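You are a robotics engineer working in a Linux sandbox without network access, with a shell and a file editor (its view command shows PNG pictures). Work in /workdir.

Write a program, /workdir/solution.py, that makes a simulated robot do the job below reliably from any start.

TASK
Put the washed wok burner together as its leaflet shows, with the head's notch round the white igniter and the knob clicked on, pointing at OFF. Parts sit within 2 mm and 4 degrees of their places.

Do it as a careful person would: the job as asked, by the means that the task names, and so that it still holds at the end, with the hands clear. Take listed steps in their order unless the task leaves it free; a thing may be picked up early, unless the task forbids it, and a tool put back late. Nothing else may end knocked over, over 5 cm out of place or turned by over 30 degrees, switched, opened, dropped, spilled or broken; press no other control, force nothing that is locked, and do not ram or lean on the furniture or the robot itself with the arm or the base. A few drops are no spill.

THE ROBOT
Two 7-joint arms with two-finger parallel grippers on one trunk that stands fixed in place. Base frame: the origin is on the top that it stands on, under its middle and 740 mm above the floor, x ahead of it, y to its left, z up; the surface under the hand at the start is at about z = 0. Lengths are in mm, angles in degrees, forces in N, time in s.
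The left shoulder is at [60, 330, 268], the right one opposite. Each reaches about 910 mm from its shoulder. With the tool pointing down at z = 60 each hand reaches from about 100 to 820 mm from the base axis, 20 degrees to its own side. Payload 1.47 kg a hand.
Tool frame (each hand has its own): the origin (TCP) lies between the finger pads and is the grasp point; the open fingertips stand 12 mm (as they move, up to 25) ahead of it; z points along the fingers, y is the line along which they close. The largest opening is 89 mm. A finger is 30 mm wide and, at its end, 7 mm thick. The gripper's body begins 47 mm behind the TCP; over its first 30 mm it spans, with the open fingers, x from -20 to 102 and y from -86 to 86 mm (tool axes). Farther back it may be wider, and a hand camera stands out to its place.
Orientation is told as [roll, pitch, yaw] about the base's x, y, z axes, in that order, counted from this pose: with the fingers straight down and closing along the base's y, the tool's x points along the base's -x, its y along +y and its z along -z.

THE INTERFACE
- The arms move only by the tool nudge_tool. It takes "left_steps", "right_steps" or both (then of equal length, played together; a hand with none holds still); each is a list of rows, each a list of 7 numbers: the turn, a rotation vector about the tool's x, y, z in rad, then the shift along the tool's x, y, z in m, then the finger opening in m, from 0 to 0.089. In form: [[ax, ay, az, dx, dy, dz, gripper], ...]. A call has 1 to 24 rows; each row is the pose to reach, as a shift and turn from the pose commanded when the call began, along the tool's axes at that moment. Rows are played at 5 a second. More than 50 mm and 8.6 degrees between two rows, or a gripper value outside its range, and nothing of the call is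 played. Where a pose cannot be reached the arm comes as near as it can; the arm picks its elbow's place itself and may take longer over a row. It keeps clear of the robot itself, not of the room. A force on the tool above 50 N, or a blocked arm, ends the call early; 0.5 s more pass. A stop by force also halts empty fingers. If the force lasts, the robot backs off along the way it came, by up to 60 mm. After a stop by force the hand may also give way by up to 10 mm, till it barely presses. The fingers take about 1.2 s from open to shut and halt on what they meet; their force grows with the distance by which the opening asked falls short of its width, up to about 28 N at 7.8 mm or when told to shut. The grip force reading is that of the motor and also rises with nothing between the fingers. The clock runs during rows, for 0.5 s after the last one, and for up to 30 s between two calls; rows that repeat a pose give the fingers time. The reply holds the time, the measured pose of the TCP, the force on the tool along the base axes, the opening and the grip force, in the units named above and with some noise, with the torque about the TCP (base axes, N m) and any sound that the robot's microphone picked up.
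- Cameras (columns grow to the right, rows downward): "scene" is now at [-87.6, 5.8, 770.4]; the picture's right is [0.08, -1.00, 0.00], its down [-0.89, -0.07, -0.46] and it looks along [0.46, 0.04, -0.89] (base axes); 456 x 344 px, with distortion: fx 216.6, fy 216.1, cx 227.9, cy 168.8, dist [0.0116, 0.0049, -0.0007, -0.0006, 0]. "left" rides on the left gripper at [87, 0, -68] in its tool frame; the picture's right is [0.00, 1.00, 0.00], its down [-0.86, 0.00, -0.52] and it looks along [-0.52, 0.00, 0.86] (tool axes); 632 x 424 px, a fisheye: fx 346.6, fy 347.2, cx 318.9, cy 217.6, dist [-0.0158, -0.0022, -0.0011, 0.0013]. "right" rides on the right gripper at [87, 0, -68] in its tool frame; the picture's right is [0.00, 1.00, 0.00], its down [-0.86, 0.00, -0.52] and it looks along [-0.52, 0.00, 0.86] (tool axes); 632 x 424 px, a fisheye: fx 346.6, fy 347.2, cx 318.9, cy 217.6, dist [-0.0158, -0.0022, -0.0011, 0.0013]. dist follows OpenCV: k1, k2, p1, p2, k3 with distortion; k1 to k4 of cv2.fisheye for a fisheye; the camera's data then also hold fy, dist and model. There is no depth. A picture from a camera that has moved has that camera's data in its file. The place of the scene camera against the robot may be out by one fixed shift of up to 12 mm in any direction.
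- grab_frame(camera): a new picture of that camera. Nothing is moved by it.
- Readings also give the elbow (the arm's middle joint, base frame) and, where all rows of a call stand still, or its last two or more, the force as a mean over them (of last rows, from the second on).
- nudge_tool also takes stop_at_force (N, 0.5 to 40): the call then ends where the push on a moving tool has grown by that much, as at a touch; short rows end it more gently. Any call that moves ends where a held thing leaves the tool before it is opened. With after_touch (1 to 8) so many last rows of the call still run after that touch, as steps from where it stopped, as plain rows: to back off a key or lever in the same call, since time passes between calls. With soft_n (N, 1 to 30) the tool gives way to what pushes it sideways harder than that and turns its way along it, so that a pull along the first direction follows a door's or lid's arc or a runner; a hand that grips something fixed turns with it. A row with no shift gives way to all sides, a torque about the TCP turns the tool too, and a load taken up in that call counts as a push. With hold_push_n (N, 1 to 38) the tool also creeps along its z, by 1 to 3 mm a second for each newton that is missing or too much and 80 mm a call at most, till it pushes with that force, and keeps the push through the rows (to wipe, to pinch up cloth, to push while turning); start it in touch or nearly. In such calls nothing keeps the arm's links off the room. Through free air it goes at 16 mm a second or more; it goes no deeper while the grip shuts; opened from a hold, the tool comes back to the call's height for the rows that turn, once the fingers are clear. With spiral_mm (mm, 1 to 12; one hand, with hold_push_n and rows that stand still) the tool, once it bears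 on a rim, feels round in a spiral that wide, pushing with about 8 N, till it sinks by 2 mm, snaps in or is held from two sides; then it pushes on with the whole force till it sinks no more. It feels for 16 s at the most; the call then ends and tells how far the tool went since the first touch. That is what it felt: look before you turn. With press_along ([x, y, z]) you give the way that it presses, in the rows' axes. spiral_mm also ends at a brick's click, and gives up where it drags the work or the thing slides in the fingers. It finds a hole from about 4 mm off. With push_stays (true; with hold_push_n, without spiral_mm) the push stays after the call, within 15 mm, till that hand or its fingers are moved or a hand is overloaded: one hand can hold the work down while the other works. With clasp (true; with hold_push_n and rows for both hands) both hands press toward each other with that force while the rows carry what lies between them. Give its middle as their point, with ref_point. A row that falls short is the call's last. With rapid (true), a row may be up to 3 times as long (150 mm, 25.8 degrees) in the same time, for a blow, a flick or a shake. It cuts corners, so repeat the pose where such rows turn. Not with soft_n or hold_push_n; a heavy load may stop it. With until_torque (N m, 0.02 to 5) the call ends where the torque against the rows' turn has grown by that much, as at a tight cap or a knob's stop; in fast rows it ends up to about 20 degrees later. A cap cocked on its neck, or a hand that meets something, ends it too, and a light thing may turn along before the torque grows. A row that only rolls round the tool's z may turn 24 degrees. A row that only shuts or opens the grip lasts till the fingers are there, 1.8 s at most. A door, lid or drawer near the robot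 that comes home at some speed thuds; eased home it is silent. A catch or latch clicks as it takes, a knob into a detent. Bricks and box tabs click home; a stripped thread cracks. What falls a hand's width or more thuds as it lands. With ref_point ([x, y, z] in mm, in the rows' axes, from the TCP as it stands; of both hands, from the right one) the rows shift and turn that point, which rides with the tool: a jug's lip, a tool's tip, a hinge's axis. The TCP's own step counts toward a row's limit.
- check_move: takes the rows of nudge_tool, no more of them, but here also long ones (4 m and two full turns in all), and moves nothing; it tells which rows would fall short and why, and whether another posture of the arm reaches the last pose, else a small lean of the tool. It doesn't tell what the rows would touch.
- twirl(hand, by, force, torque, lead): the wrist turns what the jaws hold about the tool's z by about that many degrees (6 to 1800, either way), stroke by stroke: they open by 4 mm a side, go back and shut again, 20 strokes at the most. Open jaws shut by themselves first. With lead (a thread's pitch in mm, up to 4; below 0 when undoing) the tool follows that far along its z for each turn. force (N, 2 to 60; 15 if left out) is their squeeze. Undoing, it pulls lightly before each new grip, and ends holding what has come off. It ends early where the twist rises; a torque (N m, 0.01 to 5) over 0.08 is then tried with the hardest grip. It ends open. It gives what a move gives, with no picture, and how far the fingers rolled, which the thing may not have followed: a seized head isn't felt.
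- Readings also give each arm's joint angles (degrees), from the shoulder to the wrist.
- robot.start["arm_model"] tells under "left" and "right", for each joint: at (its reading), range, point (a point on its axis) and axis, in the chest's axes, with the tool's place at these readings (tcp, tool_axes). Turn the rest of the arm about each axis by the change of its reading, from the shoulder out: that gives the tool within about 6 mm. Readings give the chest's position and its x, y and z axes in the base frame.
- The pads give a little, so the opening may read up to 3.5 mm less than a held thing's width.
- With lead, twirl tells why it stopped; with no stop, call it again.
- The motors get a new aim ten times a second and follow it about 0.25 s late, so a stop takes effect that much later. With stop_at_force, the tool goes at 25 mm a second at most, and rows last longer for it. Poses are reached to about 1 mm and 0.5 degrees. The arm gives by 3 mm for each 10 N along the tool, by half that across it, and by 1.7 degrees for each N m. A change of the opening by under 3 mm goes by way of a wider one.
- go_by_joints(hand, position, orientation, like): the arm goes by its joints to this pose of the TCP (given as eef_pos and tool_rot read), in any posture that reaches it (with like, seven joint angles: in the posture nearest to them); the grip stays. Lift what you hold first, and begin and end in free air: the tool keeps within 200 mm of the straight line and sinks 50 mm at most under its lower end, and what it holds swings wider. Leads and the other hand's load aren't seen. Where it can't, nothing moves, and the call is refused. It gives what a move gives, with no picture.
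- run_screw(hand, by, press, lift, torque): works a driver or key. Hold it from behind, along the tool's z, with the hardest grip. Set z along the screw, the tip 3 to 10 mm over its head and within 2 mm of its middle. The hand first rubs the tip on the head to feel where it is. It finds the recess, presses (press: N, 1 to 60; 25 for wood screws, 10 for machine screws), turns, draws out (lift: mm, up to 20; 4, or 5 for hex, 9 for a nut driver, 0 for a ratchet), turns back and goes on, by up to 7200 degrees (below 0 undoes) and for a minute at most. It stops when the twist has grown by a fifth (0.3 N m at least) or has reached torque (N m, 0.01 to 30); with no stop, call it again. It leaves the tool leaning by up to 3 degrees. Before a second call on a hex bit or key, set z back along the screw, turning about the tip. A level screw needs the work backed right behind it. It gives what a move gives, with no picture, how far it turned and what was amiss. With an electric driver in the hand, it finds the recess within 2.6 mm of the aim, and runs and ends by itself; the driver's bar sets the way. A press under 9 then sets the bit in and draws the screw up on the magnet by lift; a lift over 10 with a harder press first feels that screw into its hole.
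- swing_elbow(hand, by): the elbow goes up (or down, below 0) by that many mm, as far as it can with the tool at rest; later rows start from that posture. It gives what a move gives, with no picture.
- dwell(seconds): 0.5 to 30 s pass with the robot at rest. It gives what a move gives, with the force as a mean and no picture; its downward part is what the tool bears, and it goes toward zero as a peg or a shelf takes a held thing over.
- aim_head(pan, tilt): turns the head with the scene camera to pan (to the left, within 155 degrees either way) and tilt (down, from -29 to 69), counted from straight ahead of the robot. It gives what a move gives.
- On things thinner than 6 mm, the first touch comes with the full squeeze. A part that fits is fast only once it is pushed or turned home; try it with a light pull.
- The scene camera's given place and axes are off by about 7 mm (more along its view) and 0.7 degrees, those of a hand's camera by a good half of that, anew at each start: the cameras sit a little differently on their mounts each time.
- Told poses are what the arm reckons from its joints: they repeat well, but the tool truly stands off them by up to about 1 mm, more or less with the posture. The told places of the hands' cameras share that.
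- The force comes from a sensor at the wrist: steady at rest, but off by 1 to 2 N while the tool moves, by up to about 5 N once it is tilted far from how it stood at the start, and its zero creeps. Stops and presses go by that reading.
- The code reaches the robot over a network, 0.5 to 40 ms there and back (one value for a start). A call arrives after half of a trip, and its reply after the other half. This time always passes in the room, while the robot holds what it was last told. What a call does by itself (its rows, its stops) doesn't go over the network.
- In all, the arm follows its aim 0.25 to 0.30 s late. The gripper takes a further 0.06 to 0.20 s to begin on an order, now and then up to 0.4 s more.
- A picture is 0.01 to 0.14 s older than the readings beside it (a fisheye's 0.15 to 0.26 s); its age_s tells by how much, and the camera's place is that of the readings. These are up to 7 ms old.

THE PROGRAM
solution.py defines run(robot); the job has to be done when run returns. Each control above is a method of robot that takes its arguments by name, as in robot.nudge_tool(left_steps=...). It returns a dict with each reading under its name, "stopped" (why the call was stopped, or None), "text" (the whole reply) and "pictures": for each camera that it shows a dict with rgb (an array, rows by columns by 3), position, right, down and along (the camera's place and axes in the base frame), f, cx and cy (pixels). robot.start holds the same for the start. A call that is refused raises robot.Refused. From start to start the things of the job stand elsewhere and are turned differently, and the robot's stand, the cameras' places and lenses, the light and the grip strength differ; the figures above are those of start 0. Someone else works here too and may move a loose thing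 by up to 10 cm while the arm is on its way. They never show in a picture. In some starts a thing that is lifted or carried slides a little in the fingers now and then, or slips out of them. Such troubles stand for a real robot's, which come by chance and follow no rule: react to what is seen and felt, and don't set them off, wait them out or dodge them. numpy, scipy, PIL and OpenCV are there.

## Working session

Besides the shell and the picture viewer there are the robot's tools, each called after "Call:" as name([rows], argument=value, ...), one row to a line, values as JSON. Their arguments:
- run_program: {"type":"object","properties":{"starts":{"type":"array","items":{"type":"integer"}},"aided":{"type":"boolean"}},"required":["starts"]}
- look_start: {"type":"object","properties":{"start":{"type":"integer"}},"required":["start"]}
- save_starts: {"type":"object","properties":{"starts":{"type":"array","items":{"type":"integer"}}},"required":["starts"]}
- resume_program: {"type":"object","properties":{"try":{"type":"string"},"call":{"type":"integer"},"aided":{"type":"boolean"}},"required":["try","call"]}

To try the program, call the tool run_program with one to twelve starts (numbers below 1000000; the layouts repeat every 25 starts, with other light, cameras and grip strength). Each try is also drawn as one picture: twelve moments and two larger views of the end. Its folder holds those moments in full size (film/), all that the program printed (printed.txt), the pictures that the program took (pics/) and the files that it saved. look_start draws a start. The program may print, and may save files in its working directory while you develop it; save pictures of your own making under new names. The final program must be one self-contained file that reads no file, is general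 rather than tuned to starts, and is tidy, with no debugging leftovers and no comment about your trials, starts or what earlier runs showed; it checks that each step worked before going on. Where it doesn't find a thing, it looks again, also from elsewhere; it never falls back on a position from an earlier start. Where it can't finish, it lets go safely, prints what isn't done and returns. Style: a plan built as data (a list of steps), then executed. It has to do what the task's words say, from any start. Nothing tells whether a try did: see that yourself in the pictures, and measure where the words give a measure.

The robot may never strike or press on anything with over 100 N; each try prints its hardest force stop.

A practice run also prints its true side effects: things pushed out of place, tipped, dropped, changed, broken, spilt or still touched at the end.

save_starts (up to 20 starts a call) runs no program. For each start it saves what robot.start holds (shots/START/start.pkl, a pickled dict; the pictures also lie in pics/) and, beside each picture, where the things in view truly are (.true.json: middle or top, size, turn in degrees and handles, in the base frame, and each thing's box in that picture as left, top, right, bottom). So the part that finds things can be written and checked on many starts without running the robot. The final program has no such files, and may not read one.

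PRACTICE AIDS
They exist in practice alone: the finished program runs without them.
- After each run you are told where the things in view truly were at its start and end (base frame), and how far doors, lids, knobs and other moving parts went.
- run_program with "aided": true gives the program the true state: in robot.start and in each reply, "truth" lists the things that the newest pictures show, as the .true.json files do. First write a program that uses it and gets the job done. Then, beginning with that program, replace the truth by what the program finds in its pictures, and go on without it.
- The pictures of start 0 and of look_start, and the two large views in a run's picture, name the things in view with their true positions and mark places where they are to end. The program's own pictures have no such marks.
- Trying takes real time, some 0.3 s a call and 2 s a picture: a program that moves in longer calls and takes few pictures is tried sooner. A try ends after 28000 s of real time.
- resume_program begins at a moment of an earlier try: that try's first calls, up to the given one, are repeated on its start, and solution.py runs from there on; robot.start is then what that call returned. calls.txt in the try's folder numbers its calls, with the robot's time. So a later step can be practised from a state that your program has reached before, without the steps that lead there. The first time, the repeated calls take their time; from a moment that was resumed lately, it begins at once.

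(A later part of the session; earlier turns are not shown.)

```bash
cd /workdir; python3 - <<'E'
import pickle, json, cv2, numpy as np
ims=[]
for i in range(20):
    s=pickle.load(open(f'shots/{i}/start.pkl','rb'))
    ims.append(s['pictures']['scene']['rgb'][...,::-1])
    t=json.load(open(f'shots/{i}/pics/000_scene.true.json'))
    print(i, s['left_eef_pos'], s['right_eef_pos'], s['head pan, tilt'], s['pictures']['scene']['position'], s['pictures']['scene']['rgb'].shape, s['pictures']['left']['rgb'].shape)
    for th in t['things']: print('   ',th['name'],th['centre'],th['size'],th['yaw'],th['tilt'],th['foot_top_z'])
cv2.imwrite('pics/m1.png',np.vstack([np.hstack(ims[r*4:r*4+4]) for r in range(3)]))
cv2.imwrite('pics/m2.png',np.vstack([np.hstack(ims[r*4:r*4+4]) for r in range(3,5)]))
E
```

```text
0 [421.0, 191.0, 295.3] [360.2, -154.0, 349.6] [4.6, 62.8] [-87.6   5.8 770.4] (344, 456, 3) (424, 632, 3)
    wok burner body [331.0, 40.0, 44.0] [220.0, 275.0, 87.0] -90.0 0 [0.0, 87.0]
    drip pan [442.0, -187.0, 17.0] [150.0, 150.0, 15.0] -90.0 0 [9.0, 24.0]
    burner head [107.0, -115.0, 17.0] [101.0, 101.0, 34.0] 74.0 0 [0.0, 34.0]
    large brass flame ring [232.0, 538.0, 12.0] [94.0, 94.0, 13.0] 12.0 7 [-1.0, 26.0]
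    black ring cover [182.0, 285.0, 11.0] [103.0, 103.0, 10.0] -1.0 6 [0.0, 21.0]
    small brass flame crown [237.0, 430.0, 17.0] [34.0, 34.0, 16.0] -120.0 0 [9.0, 25.0]
    small black burner cap [470.0, 195.0, 14.0] [43.0, 43.0, 10.0] 46.0 0 [9.0, 20.0]
    square iron grate [494.0, 457.0, 32.0] [168.0, 168.0, 55.0] 137.0 3 [0.0, 64.0]
    iron wok ring [389.0, -439.0, 24.0] [130.0, 130.0, 30.0] -31.0 0 [9.0, 39.0]
    gas knob [123.0, -220.0, 14.0] [36.0, 36.0, 28.0] -26.0 0 [0.0, 28.0]
    wok burner leaflet [642.0, 40.0, 133.0] [420.0, 193.0, 265.0] -90.0 0 [0.0, 265.0]
    grate board [372.0, 355.0, 5.0] [345.0, 320.0, 9.0] -90.0 0 [0.0, 9.0]
    burner board [372.0, -275.0, 5.0] [345.0, 320.0, 9.0] -90.0 0 [0.0, 9.0]
1 [392.6, 244.5, 338.4] [388.3, -49.4, 339.3] [7.7, 57.8] [-80.9  10.7 777.1] (344, 456, 3) (424, 632, 3)
    wok burner body [343.0, 94.0, 44.0] [220.0, 275.0, 87.0] -90.0 0 [0.0, 87.0]
    drip pan [425.0, -137.0, 17.0] [150.0, 150.0, 15.0] -88.0 0 [9.0, 24.0]
    burner head [259.0, -132.0, 26.0] [101.0, 101.0, 34.0] 2.0 0 [9.0, 43.0]
    large brass flame ring [210.0, 533.0, 16.0] [94.0, 94.0, 13.0] -19.0 0 [9.0, 22.0]
    black ring cover [175.0, 367.0, 11.0] [103.0, 103.0, 10.0] 93.0 6 [0.0, 22.0]
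    small brass flame crown [468.0, 364.0, 17.0] [34.0, 34.0, 16.0] 165.0 0 [9.0, 25.0]
    small black burner cap [299.0, 312.0, 14.0] [43.0, 43.0, 10.0] -7.0 0 [9.0, 20.0]
    square iron grate [504.0, 520.0, 32.0] [168.0, 168.0, 55.0] 165.0 2 [0.0, 64.0]
    iron wok ring [452.0, -393.0, 24.0] [130.0, 130.0, 30.0] -58.0 0 [9.0, 39.0]
    gas knob [263.0, -219.0, 23.0] [36.0, 36.0, 28.0] -152.0 0 [9.0, 37.0]
    burner board [358.0, -227.0, 5.0] [345.0, 320.0, 9.0] -88.0 0 [0.0, 9.0]
    wok burner leaflet [642.0, 90.0, 133.0] [420.0, 193.0, 265.0] -90.0 0 [0.0, 265.0]
    grate board [366.0, 432.0, 5.0] [345.0, 320.0, 9.0] -91.0 0 [0.0, 9.0]
2 [383.2, 82.0, 354.5] [406.1, -223.3, 297.7] [-6.6, 63.5] [-89.   -8.2 769.5] (344, 456, 3) (424, 632, 3)
    wok burner body [299.0, -4.0, 44.0] [220.0, 275.0, 87.0] -90.0 0 [0.0, 87.0]
    drip pan [345.0, -239.0, 17.0] [150.0, 150.0, 15.0] -132.0 0 [9.0, 24.0]
    burner head [146.0, -197.0, 22.0] [101.0, 101.0, 34.0] 4.0 17 [-10.0, 54.0]
    large brass flame ring [240.0, 332.0, 16.0] [94.0, 94.0, 13.0] -2.0 0 [9.0, 22.0]
    black ring cover [152.0, 198.0, 13.0] [103.0, 103.0, 10.0] 138.0 8 [-3.0, 28.0]
    small brass flame crown [347.0, 160.0, 17.0] [34.0, 34.0, 16.0] -54.0 0 [9.0, 25.0]
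    small black burner cap [452.0, 186.0, 14.0] [43.0, 43.0, 10.0] -115.0 0 [9.0, 20.0]
    square iron grate [428.0, 360.0, 32.0] [168.0, 168.0, 55.0] -84.0 3 [0.0, 64.0]
    iron wok ring [395.0, -510.0, 23.0] [130.0, 130.0, 30.0] -57.0 7 [-3.0, 48.0]
    gas knob [203.0, -419.0, 23.0] [36.0, 36.0, 28.0] 155.0 0 [9.0, 37.0]
    burner board [322.0, -325.0, 5.0] [345.0, 320.0, 9.0] -90.0 0 [0.0, 9.0]
    wok burner leaflet [592.0, -10.0, 133.0] [420.0, 193.0, 265.0] -90.0 0 [0.0, 265.0]
    grate board [322.0, 305.0, 5.0] [345.0, 320.0, 9.0] -90.0 0 [0.0, 9.0]
3 [365.1, 140.9, 327.2] [372.2, -121.7, 353.7] [5.7, 60.5] [-84.4   7.5 773.4] (344, 456, 3) (424, 632, 3)
    wok burner body [294.0, 33.0, 44.0] [220.0, 275.0, 87.0] -86.0 0 [0.0, 87.0]
    drip pan [376.0, -213.0, 17.0] [150.0, 150.0, 15.0] -85.0 0 [9.0, 24.0]
    burner head [190.0, -186.0, 26.0] [101.0, 101.0, 34.0] -94.0 0 [9.0, 43.0]
    large brass flame ring [198.0, 530.0, 12.0] [94.0, 94.0, 13.0] 58.0 7 [-2.0, 26.0]
    black ring cover [216.0, 305.0, 14.0] [103.0, 103.0, 10.0] -34.0 0 [9.0, 19.0]
    small brass flame crown [247.0, 200.0, 17.0] [34.0, 34.0, 16.0] 10.0 0 [9.0, 25.0]
    small black burner cap [339.0, 220.0, 14.0] [43.0, 43.0, 10.0] -159.0 0 [9.0, 20.0]
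    square iron grate [479.0, 421.0, 32.0] [168.0, 168.0, 55.0] -100.0 3 [0.0, 64.0]
    iron wok ring [412.0, -424.0, 24.0] [130.0, 130.0, 30.0] 117.0 0 [9.0, 39.0]
    gas knob [255.0, -362.0, 23.0] [36.0, 36.0, 28.0] 11.0 0 [9.0, 37.0]
    grate board [351.0, 341.0, 5.0] [345.0, 320.0, 9.0] -89.0 0 [0.0, 9.0]
    wok burner leaflet [641.0, -1.0, 133.0] [420.0, 193.0, 265.0] -88.0 0 [0.0, 265.0]
    burner board [314.0, -307.0, 5.0] [345.0, 320.0, 9.0] -85.0 0 [0.0, 9.0]
4 [103.7, 621.0, 368.3] [389.2, -45.3, 325.7] [18.9, 58.6] [-85.6  25.4 775.9] (344, 456, 3) (424, 632, 3)
    wok burner body [302.0, 184.0, 44.0] [220.0, 275.0, 87.0] -87.0 0 [0.0, 87.0]
    drip pan [408.0, -60.0, 17.0] [150.0, 150.0, 15.0] -84.0 0 [9.0, 24.0]
    burner head [262.0, -128.0, 26.0] [101.0, 101.0, 34.0] -171.0 0 [9.0, 43.0]
    large brass flame ring [239.0, 640.0, 16.0] [94.0, 94.0, 13.0] -45.0 0 [9.0, 22.0]
    black ring cover [203.0, 486.0, 14.0] [103.0, 103.0, 10.0] 135.0 0 [9.0, 19.0]
    small brass flame crown [257.0, 369.0, 17.0] [34.0, 34.0, 16.0] -138.0 0 [9.0, 25.0]
    small black burner cap [451.0, 344.0, 14.0] [43.0, 43.0, 10.0] -101.0 0 [9.0, 20.0]
    square iron grate [506.0, 537.0, 32.0] [168.0, 168.0, 55.0] 151.0 3 [0.0, 64.0]
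    iron wok ring [513.0, -284.0, 21.0] [130.0, 130.0, 30.0] -96.0 6 [-2.0, 44.0]
    gas knob [204.0, -256.0, 23.0] [36.0, 36.0, 28.0] 93.0 0 [9.0, 37.0]
    burner board [348.0, -155.0, 5.0] [345.0, 320.0, 9.0] -84.0 0 [0.0, 9.0]
    wok burner leaflet [643.0, 197.0, 133.0] [420.0, 193.0, 265.0] -89.0 0 [0.0, 265.0]
5 [248.4, 554.8, 265.9] [374.6, -115.3, 359.5] [7.4, 60.8] [-85.1   9.7 773.1] (344, 456, 3) (424, 632, 3)
    wok burner body [345.0, 92.0, 44.0] [220.0, 275.0, 87.0] -91.0 0 [0.0, 87.0]
    drip pan [442.0, -137.0, 17.0] [150.0, 150.0, 15.0] -90.0 0 [9.0, 24.0]
    burner head [196.0, -122.0, 22.0] [101.0, 101.0, 34.0] -110.0 18 [-14.0, 58.0]
    large brass flame ring [262.0, 559.0, 16.0] [94.0, 94.0, 13.0] -54.0 0 [9.0, 22.0]
    black ring cover [204.0, 299.0, 13.0] [103.0, 103.0, 10.0] 82.0 9 [-1.0, 27.0]
    small brass flame crown [250.0, 423.0, 17.0] [34.0, 34.0, 16.0] -176.0 0 [9.0, 25.0]
    small black burner cap [348.0, 274.0, 14.0] [43.0, 43.0, 10.0] 66.0 0 [9.0, 20.0]
    square iron grate [496.0, 484.0, 32.0] [168.0, 168.0, 55.0] 107.0 3 [0.0, 64.0]
    iron wok ring [439.0, -407.0, 23.0] [130.0, 130.0, 30.0] 147.0 7 [-3.0, 49.0]
    gas knob [247.0, -247.0, 23.0] [36.0, 36.0, 28.0] 175.0 0 [9.0, 37.0]
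    grate board [372.0, 405.0, 5.0] [345.0, 320.0, 9.0] -90.0 0 [0.0, 9.0]
    burner board [372.0, -225.0, 5.0] [345.0, 320.0, 9.0] -90.0 0 [0.0, 9.0]
    wok burner leaflet [646.0, 54.0, 133.0] [420.0, 193.0, 265.0] -91.0 0 [0.0, 265.0]
6 [417.7, 199.4, 286.5] [355.0, -165.7, 362.4] [2.7, 60.1] [-83.4   3.6 774. ] (344, 456, 3) (424, 632, 3)
    wok burner body [344.0, 44.0, 44.0] [220.0, 275.0, 87.0] -88.0 0 [0.0, 87.0]
    drip pan [362.0, -201.0, 17.0] [150.0, 150.0, 15.0] 101.0 0 [9.0, 24.0]
    burner head [202.0, -149.0, 26.0] [101.0, 101.0, 34.0] 91.0 0 [9.0, 43.0]
    large brass flame ring [198.0, 513.0, 16.0] [94.0, 94.0, 13.0] 109.0 0 [9.0, 22.0]
    black ring cover [227.0, 375.0, 14.0] [103.0, 103.0, 10.0] 80.0 0 [9.0, 19.0]
    small brass flame crown [148.0, 170.0, 8.0] [34.0, 34.0, 16.0] 27.0 0 [0.0, 16.0]
    small black burner cap [386.0, 225.0, 14.0] [43.0, 43.0, 10.0] -173.0 0 [9.0, 20.0]
    square iron grate [489.0, 436.0, 32.0] [168.0, 168.0, 55.0] 46.0 3 [0.0, 64.0]
    iron wok ring [318.0, -454.0, 24.0] [130.0, 130.0, 30.0] -110.0 0 [9.0, 39.0]
    gas knob [219.0, -315.0, 23.0] [36.0, 36.0, 28.0] 49.0 0 [9.0, 37.0]
    wok burner leaflet [640.0, 52.0, 133.0] [420.0, 193.0, 265.0] -89.0 0 [0.0, 265.0]
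    grate board [340.0, 365.0, 5.0] [345.0, 320.0, 9.0] -97.0 0 [0.0, 9.0]
    burner board [338.0, -292.0, 5.0] [345.0, 320.0, 9.0] -94.0 0 [0.0, 9.0]
7 [462.9, 16.8, 270.8] [387.2, -253.3, 342.3] [-3.3, 62.1] [-86.5  -4.3 771.3] (344, 456, 3) (424, 632, 3)
    wok burner body [277.0, -61.0, 44.0] [220.0, 275.0, 87.0] -91.0 0 [0.0, 87.0]
    drip pan [419.0, -317.0, 17.0] [150.0, 150.0, 15.0] -99.0 0 [9.0, 24.0]
    burner head [226.0, -304.0, 26.0] [101.0, 101.0, 34.0] 76.0 0 [9.0, 43.0]
    large brass flame ring [204.0, 387.0, 15.0] [94.0, 94.0, 13.0] -31.0 10 [-2.0, 31.0]
    black ring cover [178.0, 249.0, 12.0] [103.0, 103.0, 10.0] 178.0 7 [0.0, 24.0]
    small brass flame crown [165.0, 93.0, 8.0] [34.0, 34.0, 16.0] -172.0 0 [0.0, 16.0]
    small black burner cap [485.0, 185.0, 14.0] [43.0, 43.0, 10.0] 130.0 0 [9.0, 20.0]
    square iron grate [452.0, 406.0, 32.0] [168.0, 168.0, 55.0] 165.0 3 [0.0, 64.0]
    iron wok ring [477.0, -528.0, 24.0] [130.0, 130.0, 30.0] 51.0 8 [-3.0, 51.0]
    gas knob [281.0, -512.0, 23.0] [36.0, 36.0, 28.0] 98.0 0 [9.0, 37.0]
    wok burner leaflet [642.0, -4.0, 133.0] [420.0, 193.0, 265.0] -88.0 0 [0.0, 265.0]
    burner board [335.0, -393.0, 5.0] [345.0, 320.0, 9.0] -99.0 0 [0.0, 9.0]
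    grate board [356.0, 250.0, 5.0] [345.0, 320.0, 9.0] -89.0 0 [0.0, 9.0]
8 [352.5, 171.3, 347.8] [372.9, -120.9, 329.6] [8.1, 61.1] [-85.7  10.6 772.5] (344, 456, 3) (424, 632, 3)
    wok burner body [304.0, 31.0, 44.0] [220.0, 275.0, 87.0] -92.0 0 [0.0, 87.0]
    drip pan [442.0, -187.0, 17.0] [150.0, 150.0, 15.0] -90.0 0 [9.0, 24.0]
    burner head [196.0, -182.0, 22.0] [101.0, 101.0, 34.0] -149.0 18 [-15.0, 59.0]
    large brass flame ring [218.0, 475.0, 16.0] [94.0, 94.0, 13.0] 150.0 0 [9.0, 22.0]
    black ring cover [213.0, 239.0, 14.0] [103.0, 103.0, 10.0] -19.0 0 [9.0, 19.0]
    small brass flame crown [334.0, 295.0, 17.0] [34.0, 34.0, 16.0] -146.0 0 [9.0, 25.0]
    small black burner cap [397.0, 228.0, 14.0] [43.0, 43.0, 10.0] 42.0 0 [9.0, 20.0]
    square iron grate [449.0, 473.0, 32.0] [168.0, 168.0, 55.0] 45.0 3 [0.0, 64.0]
    iron wok ring [493.0, -370.0, 24.0] [130.0, 130.0, 30.0] 130.0 0 [9.0, 39.0]
    gas knob [312.0, -375.0, 23.0] [36.0, 36.0, 28.0] -156.0 0 [9.0, 37.0]
    burner board [372.0, -275.0, 5.0] [345.0, 320.0, 9.0] -90.0 0 [0.0, 9.0]
    grate board [350.0, 362.0, 5.0] [345.0, 320.0, 9.0] -89.0 0 [0.0, 9.0]
    wok burner leaflet [651.0, 26.0, 133.0] [420.0, 193.0, 265.0] -90.0 0 [0.0, 265.0]
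9 [367.4, 281.9, 335.5] [490.6, -66.4, 366.0] [19.2, 68.8] [-100.3   20.8  763.4] (344, 456, 3) (424, 632, 3)
    wok burner body [347.0, 133.0, 44.0] [220.0, 275.0, 87.0] -89.0 0 [0.0, 87.0]
    drip pan [415.0, -98.0, 17.0] [150.0, 150.0, 15.0] -90.0 0 [9.0, 24.0]
    burner head [235.0, -120.0, 26.0] [101.0, 101.0, 34.0] 66.0 0 [9.0, 43.0]
    large brass flame ring [208.0, 639.0, 15.0] [94.0, 94.0, 13.0] -90.0 11 [-3.0, 33.0]
    black ring cover [171.0, 475.0, 11.0] [103.0, 103.0, 10.0] -141.0 7 [-2.0, 25.0]
    small brass flame crown [438.0, 443.0, 17.0] [34.0, 34.0, 16.0] -92.0 0 [9.0, 25.0]
    small black burner cap [249.0, 331.0, 14.0] [43.0, 43.0, 10.0] 89.0 0 [9.0, 20.0]
    square iron grate [376.0, 595.0, 37.0] [168.0, 168.0, 55.0] 103.0 0 [9.0, 64.0]
    iron wok ring [395.0, -337.0, 24.0] [130.0, 130.0, 30.0] -112.0 0 [9.0, 39.0]
    gas knob [209.0, -307.0, 23.0] [36.0, 36.0, 28.0] 37.0 0 [9.0, 37.0]
    wok burner leaflet [637.0, 51.0, 133.0] [420.0, 193.0, 265.0] -91.0 0 [0.0, 265.0]
    grate board [356.0, 502.0, 5.0] [345.0, 320.0, 9.0] -89.0 0 [0.0, 9.0]
    burner board [345.0, -186.0, 5.0] [345.0, 320.0, 9.0] -90.0 0 [0.0, 9.0]
10 [424.9, 184.0, 312.6] [441.4, -140.5, 271.7] [5.5, 59.7] [-83.2   7.4 774.4] (344, 456, 3) (424, 632, 3)
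    wok burner body [364.0, 44.0, 44.0] [220.0, 275.0, 87.0] -88.0 0 [0.0, 87.0]
    drip pan [412.0, -237.0, 17.0] [150.0, 150.0, 15.0] -98.0 0 [9.0, 24.0]
    burner head [211.0, -172.0, 26.0] [101.0, 101.0, 34.0] 158.0 0 [9.0, 43.0]
    large brass flame ring [245.0, 546.0, 13.0] [94.0, 94.0, 13.0] -102.0 8 [-1.0, 27.0]
    black ring cover [293.0, 394.0, 14.0] [103.0, 103.0, 10.0] 163.0 0 [9.0, 19.0]
    small brass flame crown [244.0, 231.0, 17.0] [34.0, 34.0, 16.0] 147.0 0 [9.0, 25.0]
    small black burner cap [490.0, 278.0, 14.0] [43.0, 43.0, 10.0] -156.0 0 [9.0, 20.0]
    square iron grate [493.0, 471.0, 32.0] [168.0, 168.0, 55.0] -144.0 3 [0.0, 64.0]
    iron wok ring [351.0, -414.0, 24.0] [130.0, 130.0, 30.0] -121.0 0 [9.0, 39.0]
    gas knob [221.0, -396.0, 23.0] [36.0, 36.0, 28.0] -63.0 0 [9.0, 37.0]
    wok burner leaflet [645.0, 85.0, 133.0] [420.0, 193.0, 265.0] -89.0 0 [0.0, 265.0]
    burner board [331.0, -315.0, 5.0] [345.0, 320.0, 9.0] -98.0 0 [0.0, 9.0]
    grate board [352.0, 359.0, 5.0] [345.0, 320.0, 9.0] -87.0 0 [0.0, 9.0]
11 [349.3, 177.2, 370.2] [438.5, -148.8, 291.4] [11.3, 60.1] [-84.9  14.9 773.9] (344, 456, 3) (424, 632, 3)
    wok burner body [310.0, 81.0, 44.0] [220.0, 275.0, 87.0] -92.0 0 [0.0, 87.0]
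    drip pan [417.0, -143.0, 17.0] [150.0, 150.0, 15.0] -86.0 0 [9.0, 24.0]
    burner head [220.0, -190.0, 26.0] [101.0, 101.0, 34.0] 90.0 0 [9.0, 43.0]
    large brass flame ring [214.0, 531.0, 16.0] [94.0, 94.0, 13.0] 19.0 0 [9.0, 22.0]
    black ring cover [212.0, 359.0, 14.0] [103.0, 103.0, 10.0] 16.0 0 [9.0, 19.0]
    small brass flame crown [194.0, 245.0, 13.0] [34.0, 34.0, 16.0] -110.0 20 [-2.0, 29.0]
    small black burner cap [382.0, 266.0, 14.0] [43.0, 43.0, 10.0] 47.0 0 [9.0, 20.0]
    square iron grate [497.0, 534.0, 32.0] [168.0, 168.0, 55.0] 85.0 2 [0.0, 64.0]
    iron wok ring [474.0, -395.0, 22.0] [130.0, 130.0, 30.0] 15.0 7 [-1.0, 46.0]
    gas knob [300.0, -311.0, 23.0] [36.0, 36.0, 28.0] -159.0 0 [9.0, 37.0]
    burner board [353.0, -235.0, 5.0] [345.0, 320.0, 9.0] -86.0 0 [0.0, 9.0]
    wok burner leaflet [637.0, 110.0, 133.0] [420.0, 193.0, 265.0] -90.0 0 [0.0, 265.0]
    grate board [359.0, 425.0, 5.0] [345.0, 320.0, 9.0] -89.0 0 [0.0, 9.0]
12 [412.9, 209.0, 318.4] [378.2, -101.1, 289.8] [11.2, 60.1] [-84.9  14.8 773.9] (344, 456, 3) (424, 632, 3)
    wok burner body [331.0, 90.0, 44.0] [220.0, 275.0, 87.0] -90.0 0 [0.0, 87.0]
    drip pan [400.0, -187.0, 17.0] [150.0, 150.0, 15.0] -94.0 0 [9.0, 24.0]
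    burner head [238.0, -143.0, 26.0] [101.0, 101.0, 34.0] 108.0 0 [9.0, 43.0]
    large brass flame ring [191.0, 602.0, 12.0] [94.0, 94.0, 13.0] 69.0 7 [-2.0, 26.0]
    black ring cover [320.0, 323.0, 14.0] [103.0, 103.0, 10.0] 175.0 0 [9.0, 19.0]
    small brass flame crown [502.0, 200.0, 8.0] [34.0, 34.0, 16.0] 95.0 0 [0.0, 16.0]
    small black burner cap [480.0, 327.0, 14.0] [43.0, 43.0, 10.0] -75.0 0 [9.0, 20.0]
    square iron grate [424.0, 516.0, 32.0] [168.0, 168.0, 55.0] -114.0 3 [0.0, 64.0]
    iron wok ring [401.0, -399.0, 24.0] [130.0, 130.0, 30.0] 21.0 0 [9.0, 39.0]
    gas knob [221.0, -372.0, 23.0] [36.0, 36.0, 28.0] 154.0 0 [9.0, 37.0]
    burner board [324.0, -270.0, 5.0] [345.0, 320.0, 9.0] -94.0 0 [0.0, 9.0]
    wok burner leaflet [643.0, 88.0, 133.0] [420.0, 193.0, 265.0] -92.0 0 [0.0, 265.0]
    grate board [350.0, 418.0, 5.0] [345.0, 320.0, 9.0] -87.0 0 [0.0, 9.0]
13 [339.4, 195.5, 357.2] [357.6, -159.9, 328.0] [8.5, 59.3] [-83.1  11.6 775.1] (344, 456, 3) (424, 632, 3)
    wok burner body [356.0, 50.0, 44.0] [220.0, 275.0, 87.0] -92.0 0 [0.0, 87.0]
    drip pan [429.0, -197.0, 17.0] [150.0, 150.0, 15.0] -90.0 0 [9.0, 24.0]
    burner head [199.0, -235.0, 26.0] [101.0, 101.0, 34.0] -103.0 0 [9.0, 43.0]
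    large brass flame ring [288.0, 540.0, 14.0] [94.0, 94.0, 13.0] 154.0 10 [-3.0, 31.0]
    black ring cover [221.0, 371.0, 14.0] [103.0, 103.0, 10.0] 147.0 0 [9.0, 19.0]
    small brass flame crown [344.0, 357.0, 17.0] [34.0, 34.0, 16.0] -87.0 0 [9.0, 25.0]
    small black burner cap [432.0, 223.0, 14.0] [43.0, 43.0, 10.0] 152.0 0 [9.0, 20.0]
    square iron grate [526.0, 432.0, 32.0] [168.0, 168.0, 55.0] 24.0 3 [0.0, 64.0]
    iron wok ring [509.0, -404.0, 23.0] [130.0, 130.0, 30.0] -58.0 7 [-3.0, 49.0]
    gas knob [211.0, -341.0, 23.0] [36.0, 36.0, 28.0] 147.0 0 [9.0, 37.0]
    burner board [359.0, -286.0, 5.0] [345.0, 320.0, 9.0] -90.0 0 [0.0, 9.0]
    grate board [361.0, 362.0, 5.0] [345.0, 320.0, 9.0] -88.0 0 [0.0, 9.0]
    wok burner leaflet [647.0, 51.0, 133.0] [420.0, 193.0, 265.0] -89.0 0 [0.0, 265.0]
14 [383.4, 79.7, 363.2] [438.3, -307.4, 267.9] [-1.0, 64.3] [-89.6  -1.2 768.6] (344, 456, 3) (424, 632, 3)
    wok burner body [318.0, -54.0, 44.0] [220.0, 275.0, 87.0] -94.0 0 [0.0, 87.0]
    drip pan [399.0, -303.0, 17.0] [150.0, 150.0, 15.0] -91.0 0 [9.0, 24.0]
    burner head [62.0, -142.0, 17.0] [101.0, 101.0, 34.0] -88.0 0 [0.0, 34.0]
    large brass flame ring [157.0, 457.0, 7.0] [94.0, 94.0, 13.0] 56.0 0 [0.0, 13.0]
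    black ring cover [206.0, 225.0, 13.0] [103.0, 103.0, 10.0] -115.0 9 [-3.0, 29.0]
    small brass flame crown [206.0, 345.0, 15.0] [34.0, 34.0, 16.0] 100.0 29 [-2.0, 32.0]
    small black burner cap [492.0, 134.0, 14.0] [43.0, 43.0, 10.0] -45.0 0 [9.0, 20.0]
    square iron grate [481.0, 344.0, 32.0] [168.0, 168.0, 55.0] -133.0 3 [0.0, 64.0]
    iron wok ring [423.0, -558.0, 24.0] [130.0, 130.0, 30.0] 73.0 8 [-3.0, 50.0]
    gas knob [282.0, -411.0, 23.0] [36.0, 36.0, 28.0] 89.0 0 [9.0, 37.0]
    burner board [327.0, -389.0, 5.0] [345.0, 320.0, 9.0] -91.0 0 [0.0, 9.0]
    wok burner leaflet [646.0, -3.0, 133.0] [420.0, 193.0, 265.0] -90.0 0 [0.0, 265.0]
    grate board [372.0, 255.0, 5.0] [345.0, 320.0, 9.0] -90.0 0 [0.0, 9.0]
15 [438.1, 431.8, 290.3] [386.4, -62.3, 325.4] [14.3, 61.8] [-88.2  18.3 771.7] (344, 456, 3) (424, 632, 3)
    wok burner body [328.0, 126.0, 44.0] [220.0, 275.0, 87.0] -89.0 0 [0.0, 87.0]
    drip pan [442.0, -87.0, 17.0] [150.0, 150.0, 15.0] -90.0 0 [9.0, 24.0]
    burner head [289.0, -151.0, 26.0] [101.0, 101.0, 34.0] -88.0 0 [9.0, 43.0]
    large brass flame ring [173.0, 627.0, 13.0] [94.0, 94.0, 13.0] -169.0 8 [-2.0, 28.0]
    black ring cover [156.0, 480.0, 12.0] [103.0, 103.0, 10.0] 174.0 7 [0.0, 23.0]
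    small brass flame crown [328.0, 436.0, 17.0] [34.0, 34.0, 16.0] 89.0 0 [9.0, 25.0]
    small black burner cap [442.0, 397.0, 14.0] [43.0, 43.0, 10.0] -78.0 0 [9.0, 20.0]
    square iron grate [448.0, 589.0, 32.0] [168.0, 168.0, 55.0] -28.0 3 [0.0, 64.0]
    iron wok ring [438.0, -363.0, 22.0] [130.0, 130.0, 30.0] -3.0 7 [0.0, 45.0]
    gas knob [155.0, -255.0, 14.0] [36.0, 36.0, 28.0] 74.0 0 [0.0, 28.0]
    grate board [338.0, 497.0, 5.0] [345.0, 320.0, 9.0] -96.0 0 [0.0, 9.0]
    burner board [372.0, -175.0, 5.0] [345.0, 320.0, 9.0] -90.0 0 [0.0, 9.0]
    wok burner leaflet [644.0, 193.0, 133.0] [420.0, 193.0, 265.0] -90.0 0 [0.0, 265.0]
16 [361.5, 289.1, 352.0] [388.4, -48.6, 301.7] [15.6, 59.0] [-84.7  21.  775.4] (344, 456, 3) (424, 632, 3)
    wok burner body [315.0, 126.0, 44.0] [220.0, 275.0, 87.0] -91.0 0 [0.0, 87.0]
    drip pan [416.0, -121.0, 17.0] [150.0, 150.0, 15.0] -91.0 0 [9.0, 24.0]
    burner head [210.0, -182.0, 26.0] [101.0, 101.0, 34.0] -90.0 0 [9.0, 43.0]
    large brass flame ring [160.0, 615.0, 12.0] [94.0, 94.0, 13.0] 97.0 7 [-1.0, 25.0]
    black ring cover [171.0, 478.0, 11.0] [103.0, 103.0, 10.0] -164.0 7 [-2.0, 25.0]
    small brass flame crown [205.0, 371.0, 17.0] [34.0, 34.0, 16.0] -51.0 0 [9.0, 25.0]
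    small black burner cap [417.0, 335.0, 14.0] [43.0, 43.0, 10.0] -76.0 0 [9.0, 20.0]
    square iron grate [495.0, 603.0, 32.0] [168.0, 168.0, 55.0] 64.0 2 [0.0, 64.0]
    iron wok ring [357.0, -332.0, 24.0] [130.0, 130.0, 30.0] 85.0 0 [9.0, 39.0]
    gas knob [222.0, -276.0, 23.0] [36.0, 36.0, 28.0] -67.0 0 [9.0, 37.0]
    burner board [345.0, -208.0, 5.0] [345.0, 320.0, 9.0] -91.0 0 [0.0, 9.0]
    wok burner leaflet [643.0, 128.0, 133.0] [420.0, 193.0, 265.0] -89.0 0 [0.0, 265.0]
    grate board [350.0, 502.0, 5.0] [345.0, 320.0, 9.0] -90.0 0 [0.0, 9.0]
17 [419.1, 196.2, 300.2] [434.1, -234.4, 283.0] [1.6, 59.1] [-82.    2.1 775.3] (344, 456, 3) (424, 632, 3)
    wok burner body [299.0, 30.0, 44.0] [220.0, 275.0, 87.0] -90.0 0 [0.0, 87.0]
    drip pan [405.0, -211.0, 17.0] [150.0, 150.0, 15.0] -90.0 0 [9.0, 24.0]
    burner head [223.0, -230.0, 26.0] [101.0, 101.0, 34.0] 10.0 0 [9.0, 43.0]
    large brass flame ring [329.0, 368.0, 16.0] [94.0, 94.0, 13.0] 40.0 0 [9.0, 22.0]
    black ring cover [181.0, 318.0, 11.0] [103.0, 103.0, 10.0] 178.0 6 [0.0, 21.0]
    small brass flame crown [203.0, 180.0, 13.0] [34.0, 34.0, 16.0] -177.0 19 [-2.0, 28.0]
    small black burner cap [400.0, 203.0, 14.0] [43.0, 43.0, 10.0] -137.0 0 [9.0, 20.0]
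    square iron grate [526.0, 457.0, 32.0] [168.0, 168.0, 55.0] -101.0 2 [0.0, 64.0]
    iron wok ring [491.0, -413.0, 24.0] [130.0, 130.0, 30.0] -46.0 8 [-4.0, 51.0]
    gas knob [288.0, -361.0, 23.0] [36.0, 36.0, 28.0] 10.0 0 [9.0, 37.0]
    burner board [334.0, -298.0, 5.0] [345.0, 320.0, 9.0] -90.0 0 [0.0, 9.0]
    grate board [372.0, 355.0, 5.0] [345.0, 320.0, 9.0] -90.0 0 [0.0, 9.0]
    wok burner leaflet [648.0, 57.0, 133.0] [420.0, 193.0, 265.0] -90.0 0 [0.0, 265.0]
18 [379.2, 266.3, 300.9] [461.5, -28.0, 321.9] [17.5, 62.7] [-90.6  21.9 770.5] (344, 456, 3) (424, 632, 3)
    wok burner body [337.0, 139.0, 44.0] [220.0, 275.0, 87.0] -88.0 0 [0.0, 87.0]
    drip pan [437.0, -76.0, 17.0] [150.0, 150.0, 15.0] 5.0 0 [9.0, 24.0]
    burner head [192.0, -105.0, 22.0] [101.0, 101.0, 34.0] 64.0 17 [-14.0, 57.0]
    large brass flame ring [231.0, 634.0, 16.0] [94.0, 94.0, 13.0] 84.0 0 [9.0, 22.0]
    black ring cover [224.0, 382.0, 14.0] [103.0, 103.0, 10.0] -142.0 0 [9.0, 19.0]
    small brass flame crown [457.0, 423.0, 17.0] [34.0, 34.0, 16.0] -21.0 0 [9.0, 25.0]
    small black burner cap [414.0, 320.0, 14.0] [43.0, 43.0, 10.0] -45.0 0 [9.0, 20.0]
    square iron grate [393.0, 586.0, 32.0] [168.0, 168.0, 55.0] 85.0 3 [0.0, 64.0]
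    iron wok ring [507.0, -251.0, 24.0] [130.0, 130.0, 30.0] -103.0 0 [9.0, 39.0]
    gas knob [304.0, -297.0, 23.0] [36.0, 36.0, 28.0] -122.0 0 [9.0, 37.0]
    wok burner leaflet [644.0, 168.0, 133.0] [420.0, 193.0, 265.0] -90.0 0 [0.0, 265.0]
    burner board [368.0, -172.0, 5.0] [345.0, 320.0, 9.0] -91.0 0 [0.0, 9.0]
    grate board [341.0, 475.0, 5.0] [345.0, 320.0, 9.0] -90.0 0 [0.0, 9.0]
19 [387.1, 308.3, 352.5] [382.0, -85.4, 344.9] [9.4, 60.6] [-85.1  12.3 773.3] (344, 456, 3) (424, 632, 3)
    wok burner body [332.0, 140.0, 44.0] [220.0, 275.0, 87.0] -90.0 0 [0.0, 87.0]
    drip pan [410.0, -131.0, 17.0] [150.0, 150.0, 15.0] -96.0 0 [9.0, 24.0]
    burner head [210.0, -73.0, 26.0] [101.0, 101.0, 34.0] 18.0 0 [9.0, 43.0]
    large brass flame ring [206.0, 596.0, 14.0] [94.0, 94.0, 13.0] 86.0 9 [-1.0, 28.0]
    black ring cover [260.0, 342.0, 14.0] [103.0, 103.0, 10.0] 4.0 0 [9.0, 19.0]
    small brass flame crown [245.0, 484.0, 17.0] [34.0, 34.0, 16.0] 33.0 0 [9.0, 25.0]
    small black burner cap [480.0, 357.0, 14.0] [43.0, 43.0, 10.0] 4.0 0 [9.0, 20.0]
    square iron grate [457.0, 592.0, 32.0] [168.0, 168.0, 55.0] -28.0 3 [0.0, 64.0]
    iron wok ring [479.0, -357.0, 22.0] [130.0, 130.0, 30.0] -18.0 6 [-1.0, 44.0]
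    gas knob [240.0, -196.0, 23.0] [36.0, 36.0, 28.0] 159.0 0 [9.0, 37.0]
    burner board [331.0, -211.0, 5.0] [345.0, 320.0, 9.0] -96.0 0 [0.0, 9.0]
    grate board [369.0, 455.0, 5.0] [345.0, 320.0, 9.0] -91.0 0 [0.0, 9.0]
    wok burner leaflet [642.0, 140.0, 133.0] [420.0, 193.0, 265.0] -90.0 0 [0.0, 265.0]
```

View /workdir/pics/m1.png

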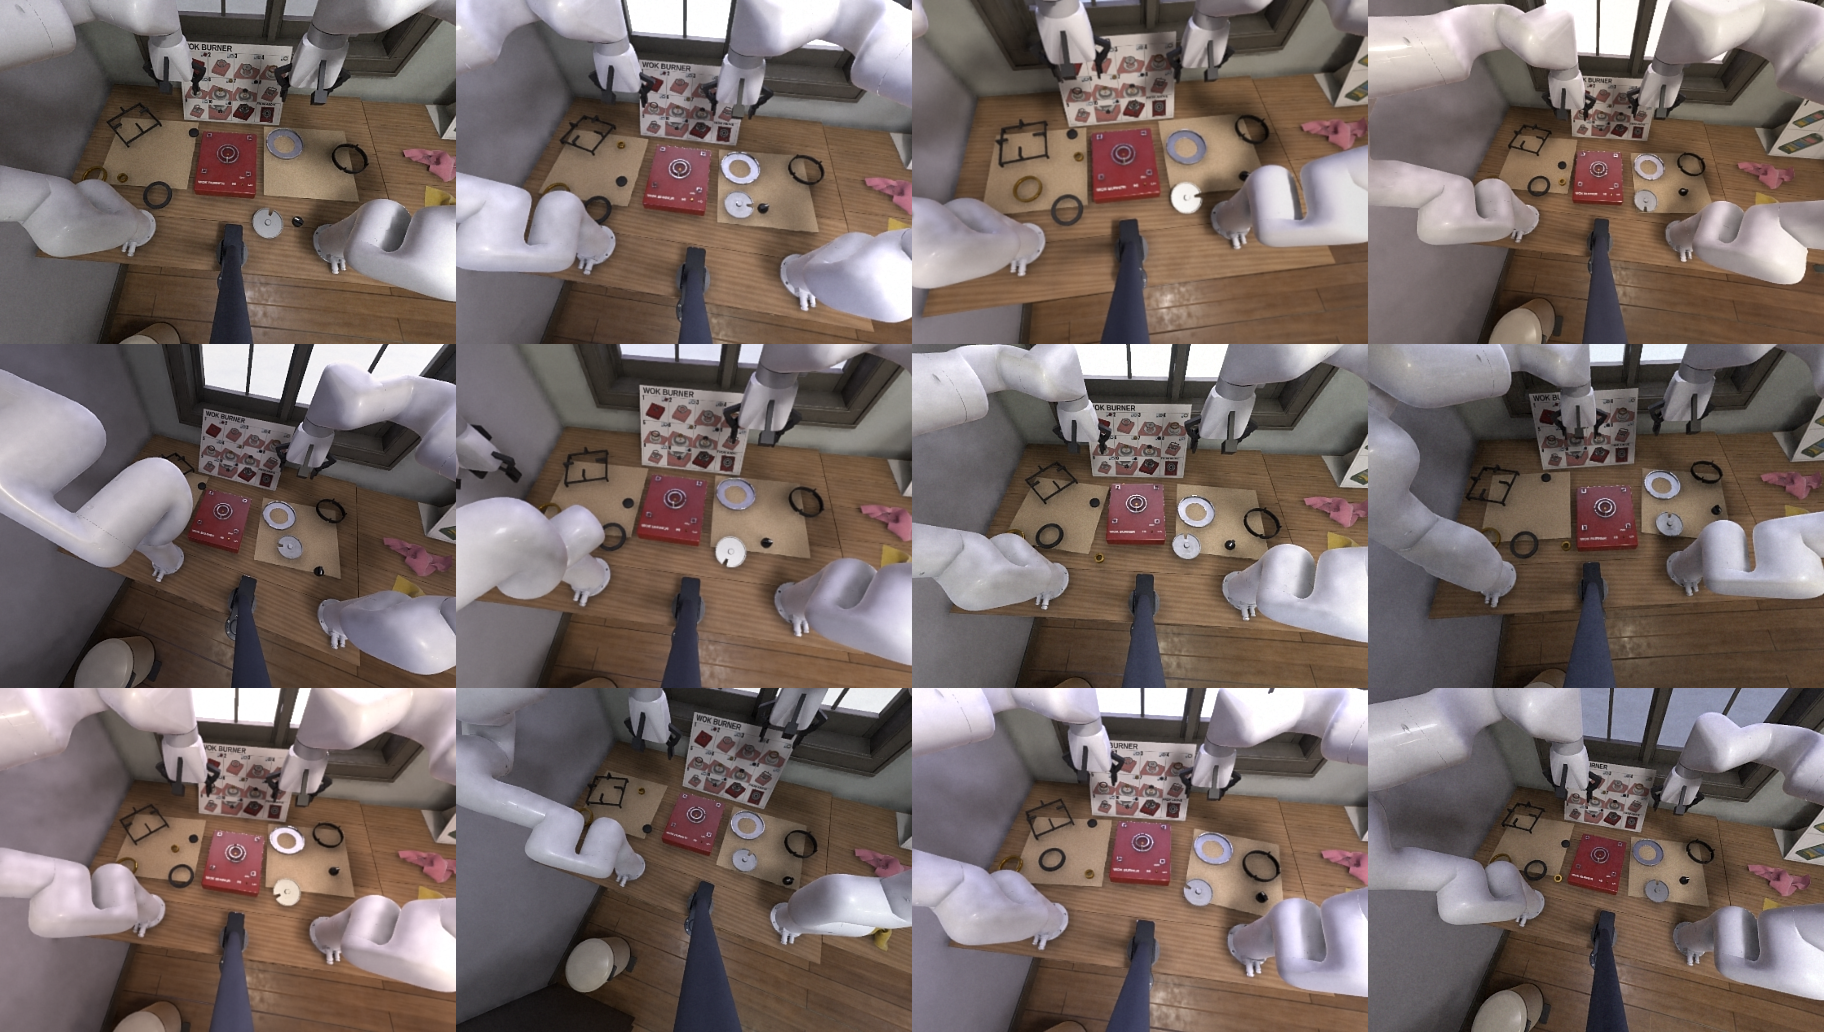

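```bash
mkdir -p /workdir/dev; cd /workdir; cat > dev/base0.py <<'E'
import numpy as np, cv2, pickle, time
from scipy.spatial.transform import Rotation as Rot

R0 = np.diag([-1.0, 1.0, -1.0])
def rpy(r, p, y):
    return Rot.from_euler('xyz', [r, p, y], degrees=True).as_matrix() @ R0

class Arm:
    def __init__(s, robot, side):
        s.robot, s.side = robot, side
        s.grip = 89.0
        s.take(robot.start)
    def take(s, r):
        s.r = r
        s.p = np.array(r[s.side + '_eef_pos'], float)
        s.R = rpy(*r[s.side + '_tool_rot'])
        return r
    def rows(s, p, R, step=45.0, turn=8.0, grip=None):
        g = s.grip if grip is None else grip
        d = s.R.T @ (np.array(p, float) - s.p)
        w = Rot.from_matrix(s.R.T @ R).as_rotvec()
        n = int(max(1, np.ceil(np.linalg.norm(d) / step), np.ceil(np.degrees(np.linalg.norm(w)) / turn)))
        return [list(w * k / n) + list(d * k / n / 1000) + [g / 1000] for k in range(1, n + 1)]
    def go(s, p, R=None, step=45.0, grip=None, **kw):
        R = s.R if R is None else R
        if grip is not None: s.grip = grip
        while True:
            rows = s.rows(p, R, step)
            r = s.take(s.robot.nudge_tool(**{s.side + '_steps': rows[:24]}, **kw))
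            if len(rows) <= 24 or r['stopped']: return r
    def shot(s, name):
        r = s.robot.grab_frame(camera=s.side)
        pickle.dump(r, open(name + '.pkl', 'wb'))
        return r
E
cat dev/base0.py > solution.py; cat >> solution.py <<'E'

def run(robot):
    L, Rr = Arm(robot, 'left'), Arm(robot, 'right')
    T = {t['name']: t for t in robot.start['truth']} if isinstance(robot.start['truth'], list) else robot.start['truth']
    print(T)
    r = L.go([330, 330, 330], rpy(0, 0, 0))
    print(r['text'], r.keys(), r['pictures'].keys())
    r = Rr.go([440, 40, 260], rpy(0, -25, 0))
    print(r['text'])
    r = Rr.shot('leaf0')
    print(r['text'], r.keys())
    for i, (y, z) in enumerate([(-60, 230), (140, 230), (140, 150), (40, 150), (-60, 150)]):
        r = Rr.go([540 if z > 200 else 490, y, z], rpy(0, -25, 0))
        print(r['stopped'], Rr.p)
        Rr.shot('leaf%d' % (i + 1))
    Rr.go([440, 0, 260], rpy(0, 0, 0))
    Rr.go([350, 40, 200], rpy(0, 0, 0)); Rr.shot('body0')
    Rr.go([370, 40, 130], rpy(0, 0, 0)); Rr.shot('body1')
    Rr.go([300, 40, 180], rpy(0, 30, 0)); Rr.shot('body2')
    Rr.go([250, 40, 130], rpy(0, 0, 0)); Rr.shot('body3')
E
```

```text
(no output)
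```

Call:
run_program(starts=[0], aided=true)

```text
start 0: the program ran to its end; ended at 18 s after 22 calls; force stops 0; side effects: none; picture: runs/003_start0/film.png
truly, at the start (base frame, mm): wok burner body middle [331.0, 40.0, 44.0], turned -90.0 degrees; drip pan middle [442.0, -187.0, 17.0], turned -90.0 degrees; burner head middle [107.0, -115.0, 17.0], turned 74.0 degrees; large brass flame ring middle [232.0, 538.0, 12.0], turned 12.0 degrees; black ring cover middle [182.0, 285.0, 11.0], turned -1.0 degrees; small brass flame crown middle [237.0, 430.0, 17.0], turned -120.0 degrees; small black burner cap middle [470.0, 195.0, 14.0], turned 46.0 degrees; square iron grate middle [494.0, 457.0, 32.0], turned 137.0 degrees; iron wok ring middle [389.0, -439.0, 24.0], turned -31.0 degrees; gas knob middle [123.0, -220.0, 14.0], turned -26.0 degrees; wok burner leaflet middle [642.0, 40.0, 133.0], turned -90.0 degrees; grate board middle [372.0, 355.0, 5.0], turned -90.0 degrees; burner board middle [372.0, -275.0, 5.0], turned -90.0 degrees
truly, at the end (base frame, mm): wok burner body middle [331.0, 40.0, 44.0], turned -90.0 degrees; drip pan middle [442.0, -187.0, 17.0], turned -90.0 degrees; burner head middle [107.0, -115.0, 17.0], turned 74.0 degrees; large brass flame ring middle [232.0, 538.0, 12.0], turned 12.0 degrees; black ring cover middle [182.0, 285.0, 11.0], turned -1.0 degrees; small brass flame crown middle [237.0, 430.0, 17.0], turned -120.0 degrees; small black burner cap middle [470.0, 195.0, 14.0], turned 46.0 degrees; square iron grate middle [494.0, 457.0, 32.0], turned 137.0 degrees; iron wok ring middle [389.0, -439.0, 24.0], turned -31.0 degrees; gas knob middle [123.0, -220.0, 14.0], turned -26.0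 degrees; grate board middle [372.0, 355.0, 5.0], turned -90.0 degrees; burner board middle [372.0, -275.0, 5.0], turned -90.0 degrees; wok burner leaflet middle [642.0, 40.0, 133.0], turned -90.0 degrees
: {'name': 'grate board', 'centre': [372.0, 355.0, 5.0], 'size': [345.0, 320.0, 9.0], 'yaw': -90.0, 'tilt': 0, 'foot_top_z': [0.0, 9.0]}, 'burner board': {'name': 'burner board', 'centre': [372.0, -275.0, 5.0], 'size': [345.0, 320.0, 9.0], 'yaw': -90.0, 'tilt': 0, 'foot_top_z': [0.0, 9.0]}}
time_s: 1.4
left_eef_pos: [329.7, 329.8, 328.8]
left_tool_rot: [-0.3, 0.0, 0.0]
left_ft_force: [0.0, 0.2, 0.1]
left_ft_torque: [-0.02, -0.01, 0.01]
left_grip_width: 88.8
left_grip_force: 0.0
left_joint angles: [30.8, -44.9, -20.1, 134.8, -13.8, 88.3, -163.3]
left_elbow: [-79.0, 434.1, 510.1]
right_eef_pos: [360.1, -154.0, 349.5]
right_tool_rot: [0.0, 0.0, 0.0]
right_ft_force: [0.2, -0.3, 0.2]
right_ft_torque: [0.04, 0.04, 0.01]
right_grip_width: 88.8
right_grip_force: 0.0
right_joint angles: [58.3, -27.4, -21.1, 121.0, -9.6, 84.9, -139.8]
right_elbow: [27.9, -417.9, 551.0]
left joints allow a turn about the tool's z of: [90.0, -360.0]
chest position: [-0.0, 0.0, 268.1]
chest axes: [[1.0, 0.0001, 0.0], [-0.0001, 1.0, 0.0], [0.0, 0.0, 1.0]]
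head pan, tilt: [4.6, 62.8] dict_keys(['stopped', 'text', 'time_s', 'left_eef_pos', 'left_tool_rot', 'left_ft_force', 'left_ft_torque', 'left_grip_width', 'left_grip_force', 'left_joint angles', 'left_elbow', 'right_eef_pos', 'right_tool_rot', 'right_ft_force', 'right_ft_torque', 'right_grip_width', 'right_grip_force', 'right_joint angles', 'right_elbow', "left joints allow a turn about the tool's z of", 'chest position', 'chest axes', 'head pan, tilt', 'truth', 'pictures']) dict_keys([])
time_s: 4.0
left_eef_pos: [330.1, 329.2, 329.3]
left_tool_rot: [-0.1, 0.2, 0.0]
left_ft_force: [0.1, 0.3, 0.3]
left_ft_torque: [-0.04, 0.02, -0.01]
left_grip_width: 88.8
left_grip_force: 0.0
left_joint angles: [30.9, -44.6, -20.0, 134.6, -13.8, 88.5, -163.3]
left_elbow: [-76.9, 433.2, 510.9]
right_eef_pos: [440.1, 39.1, 260.6]
right_tool_rot: [0.1, -24.9, -0.2]
right_ft_force: [-0.3, -0.2, 0.0]
right_ft_torque: [0.04, -0.03, 0.01]
right_grip_width: 88.8
right_grip_force: 0.1
right_joint angles: [60.2, -0.6, -9.7, 118.2, -25.7, 48.9, -114.5]
right_elbow: [92.0, -291.9, 561.9]
right joints allow a turn about the tool's z of: [290.0, -60.0]
chest position: [-0.0, 0.0, 268.1]
chest axes: [[1.0, 0.0, 0.0], [0.0, 1.0, 0.0], [0.0, 0.0, 1.0]]
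head pan, tilt: [4.6, 62.8]
taken dict_keys(['stopped', 'text', 'taken', 'truth', 'pictures'])
None [540.6 -58.4 230.4]
None [539.1 140.4 229.3]
None [489.6 139.3 150.3]
None [489.8  39.6 149.2]
None [489.7 -59.4 149.4]
```

```bash
cd /workdir; ls -R runs/003_start0 | head -80; cat runs/003_start0/calls.txt | cut -c1-200
```

```text
runs/003_start0:
body0.pkl
body1.pkl
body2.pkl
body3.pkl
calls.txt
film
film.png
leaf0.pkl
leaf1.pkl
leaf2.pkl
leaf3.pkl
leaf4.pkl
leaf5.pkl
pics
printed.txt
solution.py

runs/003_start0/film:
00_0s.png
01_0s.png
02_6s.png
03_6s.png
04_6s.png
05_12s.png
06_12s.png
07_17s.png
08_17s.png
09_17s.png
10_18s.png
11_18s.png

runs/003_start0/pics:
000_left.json
000_left.png
000_right.json
000_right.png
000_scene.json
000_scene.png
003_right.json
003_right.png
006_right.json
006_right.png
008_right.json
008_right.png
010_right.json
010_right.png
012_right.json
012_right.png
015_right.json
015_right.png
018_right.json
018_right.png
020_right.json
020_right.png
023_right.json
023_right.png
025_right.json
025_right.png
1 1.4 s nudge_tool
2 4.0 s nudge_tool
3 4.0 s grab_frame
4 6.2 s nudge_tool
5 6.2 s grab_frame
6 7.8 s nudge_tool
7 7.8 s grab_frame
8 9.0 s nudge_tool
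9 9.0 s grab_frame
10 10.3 s nudge_tool
11 10.3 s grab_frame
12 11.7 s nudge_tool
13 11.7 s grab_frame
14 13.1 s nudge_tool
15 14.2 s nudge_tool
16 14.3 s grab_frame
17 15.4 s nudge_tool
18 15.4 s grab_frame
19 16.8 s nudge_tool
20 16.8 s grab_frame
21 18.2 s nudge_tool
22 18.2 s grab_frame
```

View /workdir/runs/003_start0/film.png

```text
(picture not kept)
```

```bash
cd /workdir; cat > dev/mont.py <<'E'
import sys, pickle, cv2, numpy as np
def load(f):
    if f.endswith('.pkl'):
        r=pickle.load(open(f,'rb')); p=list(r['pictures'].values())[0] if 'pictures' in r else r
        return p['rgb'][...,::-1]
    return cv2.imread(f)
if __name__=='__main__':
    out,cols,sc,rot=sys.argv[1],int(sys.argv[2]),float(sys.argv[3]),int(sys.argv[4])
    ims=[]
    for f in sys.argv[5:]:
        im=load(f)
        if rot: im=im[::-1,::-1]
        im=cv2.resize(np.ascontiguousarray(im),None,fx=sc,fy=sc,interpolation=cv2.INTER_CUBIC if sc>=1 else cv2.INTER_AREA)
        cv2.putText(im,f.split('/')[-1],(5,15),0,0.5,(0,255,255),1)
        ims.append(im)
    H=max(i.shape[0] for i in ims);W=max(i.shape[1] for i in ims)
    ims=[cv2.copyMakeBorder(i,0,H-i.shape[0],0,W-i.shape[1],0) for i in ims]
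    while len(ims)%cols: ims.append(ims[0]*0)
    cv2.imwrite(out,np.vstack([np.hstack(ims[i:i+cols]) for i in range(0,len(ims),cols)]))
E
python3 dev/mont.py pics/a.png 2 1.5 1 runs/003_start0/leaf{0,1,2,3,4,5}.pkl; python3 dev/mont.py pics/b.png 2 1.5 1 runs/003_start0/body{0,1,2,3}.pkl
```

```text
(no output)
```

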